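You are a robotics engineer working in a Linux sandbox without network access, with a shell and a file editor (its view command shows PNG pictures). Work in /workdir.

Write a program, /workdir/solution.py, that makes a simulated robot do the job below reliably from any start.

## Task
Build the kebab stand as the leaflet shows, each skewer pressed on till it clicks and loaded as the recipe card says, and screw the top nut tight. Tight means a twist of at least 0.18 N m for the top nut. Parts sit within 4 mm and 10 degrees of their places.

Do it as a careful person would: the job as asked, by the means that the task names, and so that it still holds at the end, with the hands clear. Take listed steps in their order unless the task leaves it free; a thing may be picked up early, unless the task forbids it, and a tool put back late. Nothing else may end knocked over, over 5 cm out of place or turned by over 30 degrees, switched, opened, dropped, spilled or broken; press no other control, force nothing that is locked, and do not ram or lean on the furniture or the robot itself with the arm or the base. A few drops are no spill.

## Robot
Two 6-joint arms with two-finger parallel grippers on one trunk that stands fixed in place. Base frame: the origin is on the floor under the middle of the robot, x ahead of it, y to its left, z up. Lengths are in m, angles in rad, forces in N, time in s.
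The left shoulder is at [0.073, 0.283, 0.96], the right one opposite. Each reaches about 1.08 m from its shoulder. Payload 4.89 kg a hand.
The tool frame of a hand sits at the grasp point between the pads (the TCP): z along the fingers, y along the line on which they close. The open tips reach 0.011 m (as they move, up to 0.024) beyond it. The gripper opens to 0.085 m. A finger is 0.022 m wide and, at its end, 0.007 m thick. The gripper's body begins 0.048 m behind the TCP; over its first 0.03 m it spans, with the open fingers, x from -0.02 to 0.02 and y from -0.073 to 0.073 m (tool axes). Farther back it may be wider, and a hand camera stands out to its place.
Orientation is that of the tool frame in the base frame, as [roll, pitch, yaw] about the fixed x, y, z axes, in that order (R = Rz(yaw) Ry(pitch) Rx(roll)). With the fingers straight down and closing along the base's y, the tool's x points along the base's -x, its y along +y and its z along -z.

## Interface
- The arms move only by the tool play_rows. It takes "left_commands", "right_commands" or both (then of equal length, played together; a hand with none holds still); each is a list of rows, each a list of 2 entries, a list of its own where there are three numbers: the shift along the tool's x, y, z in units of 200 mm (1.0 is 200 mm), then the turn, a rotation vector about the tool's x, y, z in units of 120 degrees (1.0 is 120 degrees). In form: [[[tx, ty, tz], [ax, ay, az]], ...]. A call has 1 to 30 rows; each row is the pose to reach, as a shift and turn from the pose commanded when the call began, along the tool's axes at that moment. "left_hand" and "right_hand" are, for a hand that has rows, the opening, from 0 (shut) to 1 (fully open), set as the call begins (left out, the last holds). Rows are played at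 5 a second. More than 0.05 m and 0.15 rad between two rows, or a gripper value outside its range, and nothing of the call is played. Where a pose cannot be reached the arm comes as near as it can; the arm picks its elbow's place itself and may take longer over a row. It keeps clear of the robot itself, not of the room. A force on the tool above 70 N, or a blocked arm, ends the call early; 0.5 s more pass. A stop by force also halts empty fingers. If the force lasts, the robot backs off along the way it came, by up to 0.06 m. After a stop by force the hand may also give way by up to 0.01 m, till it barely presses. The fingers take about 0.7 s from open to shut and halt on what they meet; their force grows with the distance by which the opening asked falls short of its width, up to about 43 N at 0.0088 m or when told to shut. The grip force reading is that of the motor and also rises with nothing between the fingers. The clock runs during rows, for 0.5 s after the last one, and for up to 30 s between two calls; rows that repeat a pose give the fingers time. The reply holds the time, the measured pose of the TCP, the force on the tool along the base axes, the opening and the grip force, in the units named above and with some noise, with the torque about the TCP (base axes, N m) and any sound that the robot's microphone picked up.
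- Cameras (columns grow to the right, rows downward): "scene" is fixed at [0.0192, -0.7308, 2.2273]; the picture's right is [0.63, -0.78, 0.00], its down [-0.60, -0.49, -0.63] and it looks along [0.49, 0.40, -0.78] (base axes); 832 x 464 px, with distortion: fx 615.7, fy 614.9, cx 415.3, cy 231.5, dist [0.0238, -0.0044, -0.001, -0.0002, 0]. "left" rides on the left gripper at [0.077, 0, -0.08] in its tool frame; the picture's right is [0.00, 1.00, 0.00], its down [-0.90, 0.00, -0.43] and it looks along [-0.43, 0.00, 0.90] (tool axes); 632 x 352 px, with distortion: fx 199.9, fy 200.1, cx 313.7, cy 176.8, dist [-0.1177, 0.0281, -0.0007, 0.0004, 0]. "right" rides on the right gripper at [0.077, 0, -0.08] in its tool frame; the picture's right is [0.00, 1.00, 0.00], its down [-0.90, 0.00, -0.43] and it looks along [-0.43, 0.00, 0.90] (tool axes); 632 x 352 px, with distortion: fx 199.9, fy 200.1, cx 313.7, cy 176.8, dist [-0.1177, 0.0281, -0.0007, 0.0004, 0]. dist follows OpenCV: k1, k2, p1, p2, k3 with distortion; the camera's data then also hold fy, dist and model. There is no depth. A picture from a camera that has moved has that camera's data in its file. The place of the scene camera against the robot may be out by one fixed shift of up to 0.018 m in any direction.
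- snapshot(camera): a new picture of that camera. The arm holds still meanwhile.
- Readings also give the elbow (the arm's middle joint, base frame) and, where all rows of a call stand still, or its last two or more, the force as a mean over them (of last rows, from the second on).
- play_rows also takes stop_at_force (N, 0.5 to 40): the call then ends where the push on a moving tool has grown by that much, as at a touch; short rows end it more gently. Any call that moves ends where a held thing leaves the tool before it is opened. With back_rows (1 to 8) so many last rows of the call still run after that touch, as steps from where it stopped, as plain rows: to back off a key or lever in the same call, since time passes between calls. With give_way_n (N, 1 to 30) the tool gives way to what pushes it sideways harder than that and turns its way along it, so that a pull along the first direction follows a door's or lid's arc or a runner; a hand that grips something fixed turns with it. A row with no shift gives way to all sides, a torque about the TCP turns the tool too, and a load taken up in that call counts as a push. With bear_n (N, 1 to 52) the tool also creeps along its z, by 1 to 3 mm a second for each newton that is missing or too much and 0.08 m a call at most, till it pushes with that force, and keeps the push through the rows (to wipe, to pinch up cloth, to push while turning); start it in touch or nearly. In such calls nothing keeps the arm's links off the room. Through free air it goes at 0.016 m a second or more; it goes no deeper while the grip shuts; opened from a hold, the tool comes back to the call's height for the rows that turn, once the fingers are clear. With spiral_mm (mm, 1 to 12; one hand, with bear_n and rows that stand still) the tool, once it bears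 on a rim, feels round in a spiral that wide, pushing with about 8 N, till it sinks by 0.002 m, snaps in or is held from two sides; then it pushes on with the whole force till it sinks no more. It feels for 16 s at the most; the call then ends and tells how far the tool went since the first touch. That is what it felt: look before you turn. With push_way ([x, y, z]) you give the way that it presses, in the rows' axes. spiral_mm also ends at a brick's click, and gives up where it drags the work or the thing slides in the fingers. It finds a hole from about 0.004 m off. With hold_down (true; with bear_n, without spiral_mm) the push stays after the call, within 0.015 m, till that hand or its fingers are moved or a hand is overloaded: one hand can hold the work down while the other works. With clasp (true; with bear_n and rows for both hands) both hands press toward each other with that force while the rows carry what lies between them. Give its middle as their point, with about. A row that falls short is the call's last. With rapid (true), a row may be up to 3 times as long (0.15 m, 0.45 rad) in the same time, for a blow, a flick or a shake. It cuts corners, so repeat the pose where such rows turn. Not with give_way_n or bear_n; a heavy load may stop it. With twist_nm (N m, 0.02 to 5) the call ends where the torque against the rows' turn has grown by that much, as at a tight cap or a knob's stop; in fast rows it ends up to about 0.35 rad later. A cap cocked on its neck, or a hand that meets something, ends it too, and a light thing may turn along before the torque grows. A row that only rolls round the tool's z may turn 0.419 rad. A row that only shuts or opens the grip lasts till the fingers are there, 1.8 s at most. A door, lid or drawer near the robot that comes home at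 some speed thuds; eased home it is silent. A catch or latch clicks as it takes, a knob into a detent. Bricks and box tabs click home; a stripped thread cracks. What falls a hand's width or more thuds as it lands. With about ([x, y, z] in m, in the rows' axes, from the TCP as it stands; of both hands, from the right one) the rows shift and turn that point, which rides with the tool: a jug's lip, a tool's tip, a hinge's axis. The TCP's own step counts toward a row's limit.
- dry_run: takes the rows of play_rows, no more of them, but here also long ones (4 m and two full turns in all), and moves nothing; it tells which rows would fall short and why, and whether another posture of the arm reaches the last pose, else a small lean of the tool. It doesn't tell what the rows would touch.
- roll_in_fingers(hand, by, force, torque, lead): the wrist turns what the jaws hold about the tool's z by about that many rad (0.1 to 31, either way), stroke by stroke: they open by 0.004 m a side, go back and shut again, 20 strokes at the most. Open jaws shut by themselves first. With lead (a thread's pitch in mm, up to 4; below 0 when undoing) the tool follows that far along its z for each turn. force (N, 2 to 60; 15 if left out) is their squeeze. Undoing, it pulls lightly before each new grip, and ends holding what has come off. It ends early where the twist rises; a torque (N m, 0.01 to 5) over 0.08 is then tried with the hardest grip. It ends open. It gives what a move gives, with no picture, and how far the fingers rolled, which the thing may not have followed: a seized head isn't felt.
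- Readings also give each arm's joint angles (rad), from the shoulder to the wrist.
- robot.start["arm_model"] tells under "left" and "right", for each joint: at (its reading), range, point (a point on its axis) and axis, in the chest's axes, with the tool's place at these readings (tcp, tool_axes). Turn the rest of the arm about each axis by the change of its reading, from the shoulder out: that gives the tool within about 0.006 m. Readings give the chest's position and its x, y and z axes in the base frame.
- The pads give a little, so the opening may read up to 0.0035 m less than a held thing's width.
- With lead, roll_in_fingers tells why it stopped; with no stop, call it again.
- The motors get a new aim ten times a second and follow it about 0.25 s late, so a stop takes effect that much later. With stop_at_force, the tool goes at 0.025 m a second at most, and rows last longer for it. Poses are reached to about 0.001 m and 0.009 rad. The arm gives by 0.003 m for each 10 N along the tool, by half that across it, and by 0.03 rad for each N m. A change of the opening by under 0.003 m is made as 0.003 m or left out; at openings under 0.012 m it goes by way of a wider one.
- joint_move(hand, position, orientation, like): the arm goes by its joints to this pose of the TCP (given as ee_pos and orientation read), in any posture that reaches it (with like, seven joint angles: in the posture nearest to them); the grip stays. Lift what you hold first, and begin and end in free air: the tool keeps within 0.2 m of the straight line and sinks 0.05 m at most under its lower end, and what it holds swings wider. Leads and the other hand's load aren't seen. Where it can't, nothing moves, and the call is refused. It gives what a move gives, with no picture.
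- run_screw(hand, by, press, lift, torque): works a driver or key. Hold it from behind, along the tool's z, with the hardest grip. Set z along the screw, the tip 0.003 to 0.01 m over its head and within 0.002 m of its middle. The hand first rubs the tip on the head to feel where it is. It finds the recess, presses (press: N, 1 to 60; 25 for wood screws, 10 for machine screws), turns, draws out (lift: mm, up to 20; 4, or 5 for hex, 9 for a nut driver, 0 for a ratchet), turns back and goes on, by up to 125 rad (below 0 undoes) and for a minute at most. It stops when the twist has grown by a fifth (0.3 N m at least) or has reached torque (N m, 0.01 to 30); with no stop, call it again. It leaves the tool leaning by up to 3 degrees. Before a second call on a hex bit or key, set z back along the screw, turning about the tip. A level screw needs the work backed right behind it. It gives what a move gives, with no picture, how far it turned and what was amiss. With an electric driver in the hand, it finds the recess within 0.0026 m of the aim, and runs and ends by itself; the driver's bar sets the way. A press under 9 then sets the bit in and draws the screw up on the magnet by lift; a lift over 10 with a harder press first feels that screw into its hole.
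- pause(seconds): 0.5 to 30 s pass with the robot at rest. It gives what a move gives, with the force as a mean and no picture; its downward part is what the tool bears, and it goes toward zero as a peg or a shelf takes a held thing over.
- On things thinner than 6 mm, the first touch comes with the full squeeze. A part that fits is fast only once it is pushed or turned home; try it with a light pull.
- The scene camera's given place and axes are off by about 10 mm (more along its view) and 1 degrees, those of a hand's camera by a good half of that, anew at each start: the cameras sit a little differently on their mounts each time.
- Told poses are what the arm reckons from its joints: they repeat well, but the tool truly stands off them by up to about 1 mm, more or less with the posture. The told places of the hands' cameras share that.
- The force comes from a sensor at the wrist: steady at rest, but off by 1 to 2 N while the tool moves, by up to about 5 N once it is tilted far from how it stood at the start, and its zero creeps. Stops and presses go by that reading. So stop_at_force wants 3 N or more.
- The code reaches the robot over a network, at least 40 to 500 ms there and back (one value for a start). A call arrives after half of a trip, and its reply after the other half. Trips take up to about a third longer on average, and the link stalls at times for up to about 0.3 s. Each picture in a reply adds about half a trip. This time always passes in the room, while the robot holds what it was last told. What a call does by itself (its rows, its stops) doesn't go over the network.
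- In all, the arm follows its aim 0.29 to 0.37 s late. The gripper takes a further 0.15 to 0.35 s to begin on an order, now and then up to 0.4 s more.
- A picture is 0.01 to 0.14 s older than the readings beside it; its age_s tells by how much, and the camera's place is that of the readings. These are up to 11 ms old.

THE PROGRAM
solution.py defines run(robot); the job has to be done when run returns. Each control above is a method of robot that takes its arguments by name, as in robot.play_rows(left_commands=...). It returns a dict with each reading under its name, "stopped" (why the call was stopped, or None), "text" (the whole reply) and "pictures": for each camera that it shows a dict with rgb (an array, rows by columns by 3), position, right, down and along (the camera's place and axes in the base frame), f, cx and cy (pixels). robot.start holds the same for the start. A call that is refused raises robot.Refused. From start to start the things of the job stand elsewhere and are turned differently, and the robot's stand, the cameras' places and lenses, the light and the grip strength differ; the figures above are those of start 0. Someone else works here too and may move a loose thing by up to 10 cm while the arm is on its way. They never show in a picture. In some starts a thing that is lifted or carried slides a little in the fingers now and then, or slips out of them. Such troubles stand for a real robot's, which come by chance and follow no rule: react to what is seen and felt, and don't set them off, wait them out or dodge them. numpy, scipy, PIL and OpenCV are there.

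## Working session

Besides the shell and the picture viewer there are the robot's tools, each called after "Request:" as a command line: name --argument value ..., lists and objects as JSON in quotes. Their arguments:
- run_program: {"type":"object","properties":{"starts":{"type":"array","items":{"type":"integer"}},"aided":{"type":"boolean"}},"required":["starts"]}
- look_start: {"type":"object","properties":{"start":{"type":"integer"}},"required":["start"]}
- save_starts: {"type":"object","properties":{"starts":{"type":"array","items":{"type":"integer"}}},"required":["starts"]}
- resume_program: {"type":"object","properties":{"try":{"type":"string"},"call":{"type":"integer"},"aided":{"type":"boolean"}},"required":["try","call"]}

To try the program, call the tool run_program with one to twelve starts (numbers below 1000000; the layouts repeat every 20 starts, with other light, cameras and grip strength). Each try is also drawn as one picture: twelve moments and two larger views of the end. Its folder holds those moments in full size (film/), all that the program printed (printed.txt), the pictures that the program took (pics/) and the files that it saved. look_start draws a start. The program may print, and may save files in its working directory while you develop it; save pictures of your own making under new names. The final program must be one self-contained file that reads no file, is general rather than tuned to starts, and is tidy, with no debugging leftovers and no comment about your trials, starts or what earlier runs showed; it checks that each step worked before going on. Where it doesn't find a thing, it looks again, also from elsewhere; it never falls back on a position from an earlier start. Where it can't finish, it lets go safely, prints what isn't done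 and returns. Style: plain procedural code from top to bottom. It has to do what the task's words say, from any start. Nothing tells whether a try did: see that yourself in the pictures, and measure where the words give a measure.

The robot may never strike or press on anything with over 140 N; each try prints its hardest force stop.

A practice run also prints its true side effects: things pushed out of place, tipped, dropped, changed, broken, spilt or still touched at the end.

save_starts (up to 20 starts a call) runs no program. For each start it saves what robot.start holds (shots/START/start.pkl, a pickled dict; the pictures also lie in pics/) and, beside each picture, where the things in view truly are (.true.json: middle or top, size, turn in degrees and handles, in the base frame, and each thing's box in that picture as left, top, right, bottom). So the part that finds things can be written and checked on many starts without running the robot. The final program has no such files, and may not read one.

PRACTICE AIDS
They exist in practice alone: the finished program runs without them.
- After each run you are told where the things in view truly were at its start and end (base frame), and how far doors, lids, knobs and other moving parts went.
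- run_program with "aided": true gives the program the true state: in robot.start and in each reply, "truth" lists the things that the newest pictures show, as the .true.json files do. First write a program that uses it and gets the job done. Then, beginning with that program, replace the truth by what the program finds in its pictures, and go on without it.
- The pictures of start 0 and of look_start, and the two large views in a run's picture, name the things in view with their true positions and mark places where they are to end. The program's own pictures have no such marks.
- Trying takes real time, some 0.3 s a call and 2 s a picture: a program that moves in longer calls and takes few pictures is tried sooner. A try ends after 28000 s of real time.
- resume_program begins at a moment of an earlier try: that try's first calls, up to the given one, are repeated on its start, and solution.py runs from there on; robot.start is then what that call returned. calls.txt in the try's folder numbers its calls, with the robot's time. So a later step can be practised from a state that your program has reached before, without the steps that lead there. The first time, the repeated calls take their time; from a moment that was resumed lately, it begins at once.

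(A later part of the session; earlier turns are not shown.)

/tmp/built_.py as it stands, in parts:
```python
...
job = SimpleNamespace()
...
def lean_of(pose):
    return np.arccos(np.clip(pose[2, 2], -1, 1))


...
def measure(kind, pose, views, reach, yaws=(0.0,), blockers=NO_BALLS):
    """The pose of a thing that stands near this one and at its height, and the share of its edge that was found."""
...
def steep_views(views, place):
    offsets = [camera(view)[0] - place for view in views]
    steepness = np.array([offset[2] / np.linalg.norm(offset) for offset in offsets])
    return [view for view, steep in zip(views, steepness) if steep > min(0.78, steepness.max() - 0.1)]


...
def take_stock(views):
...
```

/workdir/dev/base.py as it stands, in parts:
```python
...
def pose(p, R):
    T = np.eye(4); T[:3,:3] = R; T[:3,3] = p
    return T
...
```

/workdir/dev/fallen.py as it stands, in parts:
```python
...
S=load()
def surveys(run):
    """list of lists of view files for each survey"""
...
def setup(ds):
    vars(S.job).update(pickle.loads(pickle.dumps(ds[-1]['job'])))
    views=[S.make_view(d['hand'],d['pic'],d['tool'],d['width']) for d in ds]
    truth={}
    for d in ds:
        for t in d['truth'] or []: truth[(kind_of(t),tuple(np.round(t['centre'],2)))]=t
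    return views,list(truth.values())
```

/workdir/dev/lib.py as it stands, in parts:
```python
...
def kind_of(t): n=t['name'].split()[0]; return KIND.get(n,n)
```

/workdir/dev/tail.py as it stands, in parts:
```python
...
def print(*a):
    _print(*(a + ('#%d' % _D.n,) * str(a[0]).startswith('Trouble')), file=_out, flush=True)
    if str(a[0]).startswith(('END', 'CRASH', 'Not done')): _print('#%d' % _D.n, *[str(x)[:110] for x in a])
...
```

```bash
cd /workdir; sed -n 215,245p src/b_vision.py; cat dev/tail.py; cat dev/drop.py dev/x2.py; cat dev/fallen.py dev/f1.py dev/f2.py
```

```text
    """How far points lie in front of the signs."""
    return np.interp(points[..., 1], job.signs[:, 1], job.signs[:, 0]) - points[..., 0]


def on_table(points):
    return (table_margin(points) > -0.005) & (sign_margin(points) > 0)


# ---------------------------------------------------------------- calibrating a hand's camera

def find_hole(view, guess, reach):
    """Where the view shows the dark hole of a piece of food, on the level of this guess at it; or None."""
    step, edge = 0.0005, 24
    grid = ground_grid(step, guess[2], np.repeat(guess[:2], 2) + (reach + edge * step) * np.array([-1, 1, -1, 1]))
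    pixels = project(view, grid)
    offset = camera(view)[0] - guess
    if offset[2] < 0.62 * np.linalg.norm(offset):
        return None
    light = sample(view.rgb, pixels).max(-1) + 0.01
    middle = ndimage.gaussian_filter(light, 5)
    darkness = 1 - middle / ndimage.gaussian_filter(light, 9)
    around = np.min([np.roll(middle, shift, (0, 1)) for shift in np.round(18 * heading(np.arange(8) * np.pi / 4))
                     [:, :2].astype(int)], 0)
    likely = (darkness == ndimage.maximum_filter(darkness, 5)) * (around - middle)
    likely *= ndimage.minimum_filter(sample(view.mask, pixels), 2 * edge - 8)
    likely = np.pad(likely[edge:-edge, edge:-edge], edge)
    row, column = np.unravel_index(likely.argmax(), likely.shape)
    if likely.max() < 0.04:
        return None
    shift = [peak_offset(*darkness[row - 1:row + 2, column]), peak_offset(*darkness[row, column - 1:column + 2]), 0]
    return grid[row, column] + step * np.array(shift)


# ======================================================================= DEV ONLY
import pickle as _pk, time as _tm, functools as _ft
np.set_printoptions(suppress=True, precision=4, linewidth=220)
_D = SimpleNamespace(n=0, truth={}, views=0, t0=_tm.time(), last=None, ctx='', lastview=None)
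_KIND = {'kebab': 'stand', 'butter': 'cup', 'three-armed': 'holder', 'upright': 'skewer'}
def _kind(t):
    n = t['name'].split()[0]; return _KIND.get(n, n)
class _Proxy:
    def __init__(s, robot): s.robot = robot; s.start = robot.start; s.Refused = robot.Refused
    def __getattr__(s, name):
        def call(**kw):
            import sys; who = sys._getframe(2).f_code.co_name
            _D.n += 1
            r = getattr(s.robot, name)(**kw)
            if name == 'snapshot': _D.last = r
            else:
                h = 'left' if 'left_commands' in kw else 'right'
                ex = {k: (np.round(v, 3) if k != 'push_way' else '') for k, v in kw.items() if not k.endswith('commands')}
                if ex or r['stopped'] or r.get('heard') or who == 'wait' or getattr(_D, 'all', 0):
                    print('  #%d t%.0f %s' % (_D.n, r['clock'], h[0]), ' '.join('%s=%s' % (k.split('_')[-1 if k.endswith('hand') else 0], v) for k, v in ex.items()), np.array(r[h + '_ee_pos']), 'F', r[h + '_wrist_force'], 'Tz', r[h + '_ft_torque'][2], 'w', r[h + '_gripper_width'], r[h + '_gripper_force'],
                          ('STOP ' + r['stopped'].split(':', 1)[-1][:38]) if r['stopped'] else '', r.get('heard') or '')
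            return r
        return call
def _true_base(t):
    k = _kind(t); c = np.array(t['centre']); a = np.radians(t['yaw'])
    if k == 'stand': c -= 0.0295 * heading(a)
    if k == 'holder': c -= 0.013 * heading(a + np.pi / 2); a += np.pi / 2
    return c, a
def _err(kind, pose):
    tr = [t for t in (_D.last or {}).get('truth', []) if _kind(t) == kind]
    if not tr: return 'no truth'
    mid = apply(pose, [0, 0, SIZE[kind][1] / 2]); t = min(tr, key=lambda t: np.linalg.norm(_true_base(t)[0] - mid)); c, a = _true_base(t)
    return 'err %s%s tilt %s' % (((mid - c) * 1000).round(1), ' yaw %.1f' % np.degrees(wrap(yaw_of(pose) - a, 2 * np.pi / 3)) if kind in ('stand', 'holder') else '', t['tilt'])
def _state():
    return {k: v for k, v in vars(job).items() if k not in ('robot', 'reply')}
_look = look
def look(hand):
    import sys
    pic = job.robot.snapshot(camera=hand)["pictures"][hand]
    view = make_view(hand, pic, job.tool[hand], job.width[hand]); _D.views += 1
    ctx = sys._getframe(1).f_code.co_name
    _pk.dump(dict(n=_D.n, ctx=ctx, hand=hand, pic=dict(pic), tool=job.tool[hand], width=job.width[hand], truth=_D.last.get('truth'), job=_state()), open('v%04d.pk' % _D.n, 'wb'))
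    if job.held: print('  #%d held %s in %s:' % (_D.n, job.held.kind, ctx), _err(job.held.kind, held_pose(hand)))
    for t in _D.last.get('truth') or []:
        k = _kind(t); on = np.linalg.norm(_true_base(t)[0][:2] - job.stand.pose[:2, 3]) < 0.1
        if ctx == 'survey' and job.surveys and k != 'stand' and (t['tilt'] > 24 or on and t['foot_top_z'][0] < (0.745 if k == 'skewer' else 0.76) or not on and t['foot_top_z'][0] > 0.752):
            key = (k, tuple(np.round(t['centre'], 2)))
            if key not in _D.truth: _D.truth[key] = 1; print('ODD #%d' % _D.n, k, t['centre'], 'tilt', t['tilt'], 'yaw', t['yaw'], t['foot_top_z'], 'pan' * int(on))
    return view
_measure = measure
def measure(kind, pose, views, *a, **k):
    p, q = _measure(kind, pose, views, *a, **k)
    if len(views) == 1 and _D.ctx != 'take_stock': print('  #%d measure %s q%.2f moved %s %.1f' % (_D.n, kind, q, ((p - pose)[:3, 3] * 1000).round(1), np.degrees(wrap(yaw_of(p) - yaw_of(pose)))), _err(kind, p))
    return p, q
def _wrap(name, show=lambda *a: ''):
    f = globals()[name]
    def g(*a, **k):
        if name.startswith(('fit_', 'clear_')): _pk.dump(_state(), open('s%04d.pk' % _D.n, 'wb'))
        print('#%d real %.0f %s' % (_D.n, _tm.time() - _D.t0, name.upper()), show(*a)); _D.ctx = name
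        r = f(*a, **k); _D.ctx = ''
        if name == 'take_stock': print('   mount', job.mount, '\n   ', ' '.join('%s%s%s' % (t.kind[:3], t.pose[:2, 3].round(3), '/' * int(lean_of(t.pose) > 0.1)) for t in job.things if not t.placed or t is job.stand))
        return r
    globals()[name] = g
for _n in ('survey', 'take_stock', 'clear_behind_stand', 'screw_tight', 'back_off'): _wrap(_n)
for _n in ('fit_food', 'fit_on_post', 'fit_skewer', 'fit_nut'): _wrap(_n, lambda *a: a)
_wrap('take', lambda t, p: '%s %s %s tilt %.0f yaw %.0f -> %.0f %s rel %.3f cost %.1f' % (t.kind, t.pose[:3, 3].round(3), p.hand, np.degrees(p.tilt), np.degrees(p.grip[3]), np.degrees(p.yaw), 'stand' if p.goal.on_stand else p.goal.place, p.release, p.cost))
_run = run
_out = open('log.txt', 'w'); _print = print
def print(*a):
    _print(*(a + ('#%d' % _D.n,) * str(a[0]).startswith('Trouble')), file=_out, flush=True)
    if str(a[0]).startswith(('END', 'CRASH', 'Not done')): _print('#%d' % _D.n, *[str(x)[:110] for x in a])
def run(robot):
    import traceback
    try: _run(_Proxy(robot))
    except Exception as e: print('CRASH', repr(e)); print(' ' + traceback.format_exc())
    try: verdict = _verdict(robot)
    except Exception as e: verdict = repr(e)
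    print('END real %.0f' % (_tm.time() - _D.t0), verdict)
def _verdict(robot):
    tr = robot.snapshot(camera='scene').get('truth')
    if not tr: return ''
    for t in (_D.last or {}).get('truth', []):
        if not any(u['name'] == t['name'] and np.linalg.norm(np.subtract(u['centre'], t['centre'])) < 0.01 for u in tr): tr.append(t)
    c, a = _true_base([t for t in tr if _kind(t) == 'stand'][0]); want = [('holder', [*c[:2], 0.869]), ('cup', [*c[:2], 0.889])]
    for peg, col in enumerate(job.recipe):
        z = 0.768
        for k in col: want.append((k, [*(c + 0.052 * heading(a + PEG_ANGLES[peg]))[:2], z + SIZE[k][1] / 2])); z += SIZE[k][1]
    bad = []
    for k, p in want:
        d = min([np.linalg.norm(_true_base(t)[0] - p) for t in tr if _kind(t) == k and t['tilt'] < 8] + [1])
        if d > 0.0035: bad.append('%s%.3f' % (k[:3], p[2]))
    return 'ALL IN PLACE' if not bad else 'MISSING ' + ' '.join(bad)
def _restore(robot, path):
    d = _pk.load(open(path, 'rb')); vars(job).update(d.get('job', d)); job.robot = robot; job.clicked = False; note(robot.start)
_rng = np.random.default_rng()
def _drop(kind, peg=None, share=None):
    thing = fetch(kind, peg); plan = thing.plan; hand = plan.hand
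    goal = carrying_pose(plan.goal.place, plan.goal.hover, plan.yaw, plan.tilt)
    way = [job.pose[hand]] + list(plan_way(hand, job.pose[hand], goal, job.width[hand], balls_of(kind, job.grasp)))
    poses = np.concatenate([between(a, b, 0.025)[1:] for a, b in zip(way, way[1:])])
    k = min(int(len(poses) * (_rng.uniform(0.15, 0.95) if share is None else share)), len(poses) - 2)
    for c in range(0, k, 25): play(hand, tool_frames(poses[c:min(k, c + 25)]))
    job.held = None; job.things = [t for t in job.things if t is not thing]
    nxt = poses[k:k + 4]
    ok = np.abs(np.diff(np.vstack([job.pose[hand], nxt])[:, 3:], axis=0)).max() < 0.14
    send(hand, tool_frames(nxt if ok else job.pose[hand][None]), **{hand + '_hand': (GRIP[kind][2] + 0.008) / 0.085})
    print('DROP', kind, '#%d' % _D.n, job.pose[hand], ok); wait(hand, 8); back_off()
_rng = np.random.default_rng()
def _drop(kind, peg=None, share=None):
    thing = fetch(kind, peg); plan = thing.plan; hand = plan.hand
    goal = carrying_pose(plan.goal.place, plan.goal.hover, plan.yaw, plan.tilt)
    way = [job.pose[hand]] + list(plan_way(hand, job.pose[hand], goal, job.width[hand], balls_of(kind, job.grasp)))
    poses = np.concatenate([between(a, b, 0.025)[1:] for a, b in zip(way, way[1:])])
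    k = min(int(len(poses) * (_rng.uniform(0.15, 0.95) if share is None else share)), len(poses) - 2)
    for c in range(0, k, 25): play(hand, tool_frames(poses[c:min(k, c + 25)]))
    job.held = None; job.things = [t for t in job.things if t is not thing]
    nxt = poses[k:k + 4]
    ok = np.abs(np.diff(np.vstack([job.pose[hand], nxt])[:, 3:], axis=0)).max() < 0.14
    send(hand, tool_frames(nxt if ok else job.pose[hand][None]), **{hand + '_hand': (GRIP[kind][2] + 0.008) / 0.085})
    print('DROP', kind, '#%d' % _D.n, job.pose[hand], ok); wait(hand, 8); back_off()
_play = play
def play(hand, tools, **o):
    steps = np.linalg.inv(np.concatenate([job.tool[hand][None], tools[:-1]])) @ tools
    if Rotation.from_matrix(steps[:, :3, :3]).magnitude().max() > 0.145:
        for t in tools:
            mid = job.tool[hand].copy(); d = np.linalg.inv(mid) @ t; h = np.eye(4); h[:3, 3] = d[:3, 3] / 2; h[:3, :3] = Rotation.from_rotvec(Rotation.from_matrix(d[:3, :3]).as_rotvec() / 2).as_matrix()
            _play(hand, np.array([mid @ h, t]), **o)
        return False
    return _play(hand, tools, **o)
def _run(robot):
    prepare(robot); travel('right', PARKED['right']); survey(); learn_recipe()
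    for kinds in (['skewer', 'nut', 'corn', 'onion'], ['skewer', 'tomato', 'courgette', 'corn'], ['skewer', 'cup', 'holder', 'onion', 'tomato']):
        for i, kind in enumerate(kinds):
            try: _drop(kind, None if kind in POST_PARTS else int(_rng.integers(3)))
            except Trouble as e:
                print('Trouble', e)
                try: back_off()
                except Trouble: pass
        try: survey()
        except Trouble as e: print('Trouble', e)
def _verdict(robot): return ''
import pickle,glob,re,numpy as np,cv2,time
from lib import *
S=load()
def surveys(run):
    """list of lists of view files for each survey"""
    out=[];last=None
    for f in sorted(glob.glob('/workdir/runs/%s/v*.pk'%run)):
        d=pickle.load(open(f,'rb'))
        if d['ctx']!='survey': last=None; continue
        if last!=d['job']['surveys']: out.append([])
        last=d['job']['surveys']; out[-1].append(d)
    return out
def setup(ds):
    vars(S.job).update(pickle.loads(pickle.dumps(ds[-1]['job'])))
    views=[S.make_view(d['hand'],d['pic'],d['tool'],d['width']) for d in ds]
    truth={}
    for d in ds:
        for t in d['truth'] or []: truth[(kind_of(t),tuple(np.round(t['centre'],2)))]=t
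    return views,list(truth.values())
from fallen import *
import sys
def true_of(truth,kind,mid):
    c=[t for t in truth if kind_of(t)==kind]
    if not c: return ''
    t=min(c,key=lambda t:np.linalg.norm(np.array(t['centre'])-mid))
    return 'err %s true tilt %d'%(((mid-t['centre'])*1000).round(1),t['tilt'])
ims=[];lab=[]
for run,k in [a.split(':') for a in sys.argv[1:]]:
    sv=surveys(run); first=setup(sv[0])[0]; views,truth=setup(sv[int(k)]); S.job.first_views=first
    S.take_stock(views)
    n=len(S.loose('skewer'))+sum(t.kind=='skewer' and t.placed for t in S.job.things)
    print(run,k,'racked',n)
    for i in range(3-n):
        t0=time.time(); sc,pose=S.best_guess('skewer',*S.rod_search((S.job.stand.pose[:2,3]+S.job.things[[t.kind for t in S.job.things].index('rack')].pose[:2,3])/2,views)); mid=S.apply(pose,[0,0,0.066])
        print('   score %.2f mid %s lean %.0f'%(sc,mid.round(3),np.degrees(S.lean_of(pose))),true_of(truth,'skewer',mid),'%.1fs'%(time.time()-t0), 'EXTRA'*(i==3-n))
        S.job.things.append(S.new_thing('skewer',pose))
        if i<3-n:
            v=min([v for v in views if S.sample(v.mask,S.project(v,S.apply(pose,[[[0,0,0],[0,0,0.132]]]))).all()] or views,key=lambda v:np.linalg.norm(S.camera(v)[0]-mid))
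            im=cv2.resize((v.rgb.clip(0,1)*255).astype(np.uint8),None,fx=2,fy=2,interpolation=cv2.INTER_CUBIC)
            for q in S.project(v,S.apply(pose,np.concatenate([S.circle(0.011,z,S.DARKER,12)[:,:3] for z in (0,0.018)]+[[[0,0,z] for z in (0.05,0.09,0.132)]]))): cv2.circle(im,tuple(((q+0.25)*2).round().astype(int)),1,(0,255,0),-1)
            c=(S.project(v,mid[None])[0]+0.25)*2; ims.append(cv2.getRectSubPix(im,(280,280),(float(c[0]),float(c[1])))); lab.append('%s:%s %.2f'%(run[-4:],k,sc))
mont(ims,5,1.0,labels=lab)
from fallen import *
import sys
ims=[];lab=[]
for run,k in [a.split(':') for a in sys.argv[1:]]:
    sv=surveys(run); views,truth=setup(sv[int(k)]); S.take_stock(views)
    high=S.colour_maps(views,0.76)
    todo=[(kind_of(t),np.array(t['centre']),t) for t in truth if kind_of(t) in S.FOODS and (24<t['tilt']<160 or np.linalg.norm(np.array(t['centre'][:2])-S.job.stand.pose[:2,3])<0.09 and t['centre'][2]<0.775)]
    for kind,c,t in todo+[('nut',None,None)]:
        t0=time.time(); res=[]
        allowed=S.on_table(high['grid'])
        for th in S.job.things:
            if th.kind in S.FOODS and kind=='nut': allowed&=np.linalg.norm(high['grid'][...,:2]-th.pose[:2,3],axis=-1)>0.04
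        for _,place,_ in S.candidates(kind,high,4,allowed):
            if c is not None and np.linalg.norm(place-c[:2])>0.04: continue
            res.append(S.best_guess(kind,*S.lump_search(kind,place,views)))
        if not res: print(run,kind,'NO CANDIDATE',c); continue
        res.sort(key=lambda r:-r[0]); sc,pose=res[0]; mid=S.apply(pose,[0,0,S.SIZE[kind][1]/2])
        flat=[th for th in S.loose(kind) if np.linalg.norm(th.pose[:2,3]-mid[:2])<0.03]
        q=S.measure(kind,flat[0].pose,S.steep_views(views,flat[0].pose[:3,3]),0.004,S.TURNS.get(kind,(0.,)))[1] if flat else -1
        print(run[-4:],kind,'scores',np.round([r[0] for r in res],2),'lean %.0f'%np.degrees(S.lean_of(pose)),'' if t is None else 'true %d err %s'%(t['tilt'],((mid-c)*1000).round(1)),'flat q %.2f'%q,'%.0fs'%(time.time()-t0))
        v=min([v for v in views if S.sample(v.mask,S.project(v,mid[None,None])).all()] or views,key=lambda v:np.linalg.norm(S.camera(v)[0]-mid))
        im=cv2.resize((v.rgb.clip(0,1)*255).astype(np.uint8),None,fx=3,fy=3,interpolation=cv2.INTER_CUBIC); r,lo,hi=S.DRUM[kind]
        for q in S.project(v,S.apply(pose,np.concatenate([S.circle(r,z,S.DARKER,16)[:,:3] for z in (lo,hi)]+[[[0,0,0]]]))): cv2.circle(im,tuple(((q+0.33)*3).round().astype(int)),1,(0,255,0),-1)
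        c=(S.project(v,mid[None])[0]+0.33)*3; ims.append(cv2.getRectSubPix(im,(180,180),(float(c[0]),float(c[1])))); lab.append('%s %s'%(run[-4:],kind[:3]))
mont(ims,8,1.0,labels=lab)
```

```bash
cd /workdir; ls runs | tail -40 | tr '\n' ' '; cat dev/lib.py; cat dev/f4.py; sed -n 205,214p src/b_vision.py; cp -r src /tmp/src_backup_a
```

```text
026_start13 026_start14 026_start15 026_start2 026_start3 026_start5 026_start6 026_start8 026_start9 027_start13 028_start13 029_start13 032_start13 033_start13 034_start1003 034_start1004 034_start1005 034_start1006 034_start1008 034_start1013 034_start1014 034_start1017 034_start1019 034_start1027 034_start1036 034_start1038 035_start1001 035_start1009 035_start1015 035_start1022 035_start1027 035_start1038 036_start1001 036_start1004 036_start1009 036_start1013 036_start1015 036_start1022 036_start1027 036_start1038 import sys,glob,pickle,numpy as np
from data import *
from mont import mont
def load(*parts):
    src=''.join(open(f).read() for f in sorted(glob.glob('/workdir/src/[a-y]_*.py')) if not parts or f.split('/')[-1][0] in parts)
    open('/tmp/built_%s.py'%''.join(parts),'w').write(src)
    sys.path.insert(0,'/tmp'); return __import__('built_%s'%''.join(parts))
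def reset(S):
    S.job.mount={h:np.zeros(6) for h in S.SIDE}; S.job.casts={h:[] for h in S.SIDE}
np.set_printoptions(suppress=True,precision=4,linewidth=200)
KIND={'kebab':'stand','butter':'cup','three-armed':'holder','upright':'skewer'}
def kind_of(t): n=t['name'].split()[0]; return KIND.get(n,n)
from fallen import *
ims=[];lab=[]
for run,k in [('034_start1003',0),('036_start1009',0),('036_start1038',0),('036_start1022',0),('036_start1004',0),('035_start1015',1)]:
    sv=surveys(run); views,truth=setup(sv[k]); S.job.mount=sv[1][0]['job']['mount']; S.take_stock(views)
    nut=S.loose('nut')[0]; b,a,judge=S.lump_search('nut',nut.pose[:2,3],views)
    sc,pose=S.best_guess('nut',b,a,judge)
    dz=np.arange(-6,7,2)*1e-3
    print(run,'found %.2f lean %.0f'%(sc,np.degrees(S.lean_of(pose))),'upright',judge(nut.pose[:3,3]+dz[:,None]*S.UP,np.tile(S.UP,(7,1))).round(2))
    mid=nut.pose[:3,3]+[0,0,0.014]
    for v in sorted([v for v in views if S.sample(v.mask,S.project(v,mid[None,None])).all()],key=lambda v:np.linalg.norm(S.camera(v)[0]-mid))[:4]:
        im=cv2.resize((v.rgb.clip(0,1)**0.7*255).astype(np.uint8),None,fx=4,fy=4,interpolation=cv2.INTER_CUBIC); r,lo,hi=S.DRUM['nut']
        for q in S.project(v,S.apply(nut.pose,np.concatenate([S.circle(r,z,S.DARKER,16)[:,:3] for z in (lo,hi)]+[[[0,0,0]]]))): cv2.circle(im,tuple(((q+0.375)*4).round().astype(int)),1,(0,255,0),-1)
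        c=(S.project(v,mid[None])[0]+0.33)*4; ims.append(cv2.getRectSubPix(im,(180,180),(float(c[0]),float(c[1])))); lab.append(run[-4:])
mont(ims,8,1.0,labels=lab)
    job.signs = grid[signs.argmax(0), np.arange(grid.shape[1])]


def table_margin(points):
    """How far points lie within the table's front and side edges."""
    front, right, left = job.table
    return np.minimum(points[..., 0] - front, np.minimum(points[..., 1] - right, left - points[..., 1]))


def sign_margin(points):
```

```bash
cd /workdir/dev; cat > f5.py <<'E'
from fallen import *
import sys,os
out=[]
for run in sorted(os.listdir('/workdir/runs')):
    if not run.startswith(sys.argv[1]): continue
    sv=surveys(run)
    for k in range(1,min(len(sv),4)):
        views,truth=setup(sv[k])
        try: S.take_stock(views)
        except S.Trouble as e: print(run,k,e); continue
        row=[]
        for th in S.job.things:
            if th.kind in S.FOODS and not th.placed:
                q=S.measure(th.kind,th.pose,S.steep_views(views,th.pose[:3,3]),0.004)[1]
                c=[t for t in truth if kind_of(t)==th.kind and np.linalg.norm(np.array(t['centre'][:2])-th.pose[:2,3])<0.03]
                tl=c[0]['tilt'] if c else -1
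                out.append((q,tl))
                if q<0.7 or 5<tl<175: row.append('%s q%.2f t%d l%.0f'%(th.kind[:3],q,tl,np.degrees(S.lean_of(th.pose))))
        print(run,k,row,flush=True)
o=np.array(out); print(len(o),np.percentile(o[:,0],[1,5,25,50]))
E
(OMP_NUM_THREADS=1 timeout 550 python3 f5.py 034 > /tmp/f5a.txt 2>&1 &) ; OMP_NUM_THREADS=1 timeout 550 python3 f5.py 036 > /tmp/f5b.txt 2>&1; sleep 20; cat /tmp/f5a.txt /tmp/f5b.txt
```

```text
034_start1003 1 []
034_start1003 2 []
034_start1003 3 []
034_start1004 1 []
034_start1005 1 ['cor q0.99 t11 l17', 'cor q1.00 t18 l17']
034_start1005 2 ['cor q1.00 t18 l17', 'cor q0.99 t11 l17']
034_start1005 3 ['cor q0.99 t11 l17', 'cor q1.00 t18 l17']
034_start1006 1 ['cor q0.99 t14 l17']
034_start1006 2 ['cor q1.00 t14 l17']
034_start1006 3 ['cor q1.00 t14 l17']
034_start1008 1 []
034_start1008 2 []
034_start1008 3 []
034_start1013 1 ['tom q0.95 t21 l17']
034_start1013 2 ['tom q0.99 t21 l17', 'cor q0.62 t0 l0']
034_start1013 3 ['tom q0.98 t21 l17']
034_start1014 1 ['cou q0.99 t13 l17', 'cor q1.00 t18 l17']
034_start1014 2 ['cor q1.00 t18 l17']
034_start1014 3 []
034_start1017 1 ['tom q1.00 t19 l17', 'cou q0.95 t21 l17', 'oni q0.99 t14 l17']
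034_start1017 2 ['tom q0.87 t19 l0', 'oni q0.98 t14 l17', 'tom q0.00 t0 l0']
034_start1017 3 ['tom q1.00 t19 l17', 'oni q0.99 t14 l17']
034_start1019 1 ['cou q0.96 t23 l17']
036_start1001 1 ['oni q1.00 t12 l17']
036_start1001 2 ['oni q1.00 t12 l17']
036_start1001 3 ['oni q0.99 t12 l17']
036_start1004 1 ['cor q0.37 t90 l0']
036_start1004 2 ['tom q0.40 t63 l0', 'cor q0.37 t90 l0']
036_start1004 3 ['tom q0.40 t63 l0', 'oni q0.54 t154 l0', 'cor q0.41 t90 l0']
036_start1009 1 ['cor q1.00 t14 l17', 'cor q1.00 t17 l17', 'cor q0.54 t90 l0']
036_start1009 2 ['cou q0.96 t166 l17', 'cor q1.00 t14 l17', 'cor q1.00 t17 l17', 'cor q0.42 t90 l0']
036_start1009 3 ['cou q0.97 t166 l17', 'cor q1.00 t14 l17', 'cor q1.00 t17 l17', 'cor q0.45 t90 l0']
036_start1015 1 ['oni q0.98 t13 l17', 'tom q0.99 t27 l17']
036_start1015 2 ['oni q0.97 t13 l17', 'tom q0.99 t27 l17', 'cor q1.00 t16 l17', 'cou q0.00 t0 l0']
036_start1015 3 ['oni q0.98 t13 l17', 'tom q0.98 t27 l17', 'cor q1.00 t16 l17']
036_start1022 1 ['cor q1.00 t17 l17', 'cou q0.95 t15 l17']
036_start1022 2 ['cou q0.32 t-1 l0']
036_start1022 3 ['cou q0.30 t-1 l0']
036_start1027 1 ['cou q0.93 t15 l17', 'oni q0.99 t14 l17']
036_start1027 2 ['cou q0.97 t15 l17', 'oni q0.99 t14 l17']
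036_start1027 3 ['cou q0.96 t15 l17', 'oni q1.00 t14 l17']
036_start1038 1 ['cor q1.00 t18 l17']
036_start1038 2 ['cor q1.00 t18 l17']
036_start1038 3 ['cor q1.00 t18 l17']
214 [0.3253 0.5444 0.9698 0.9948]
```

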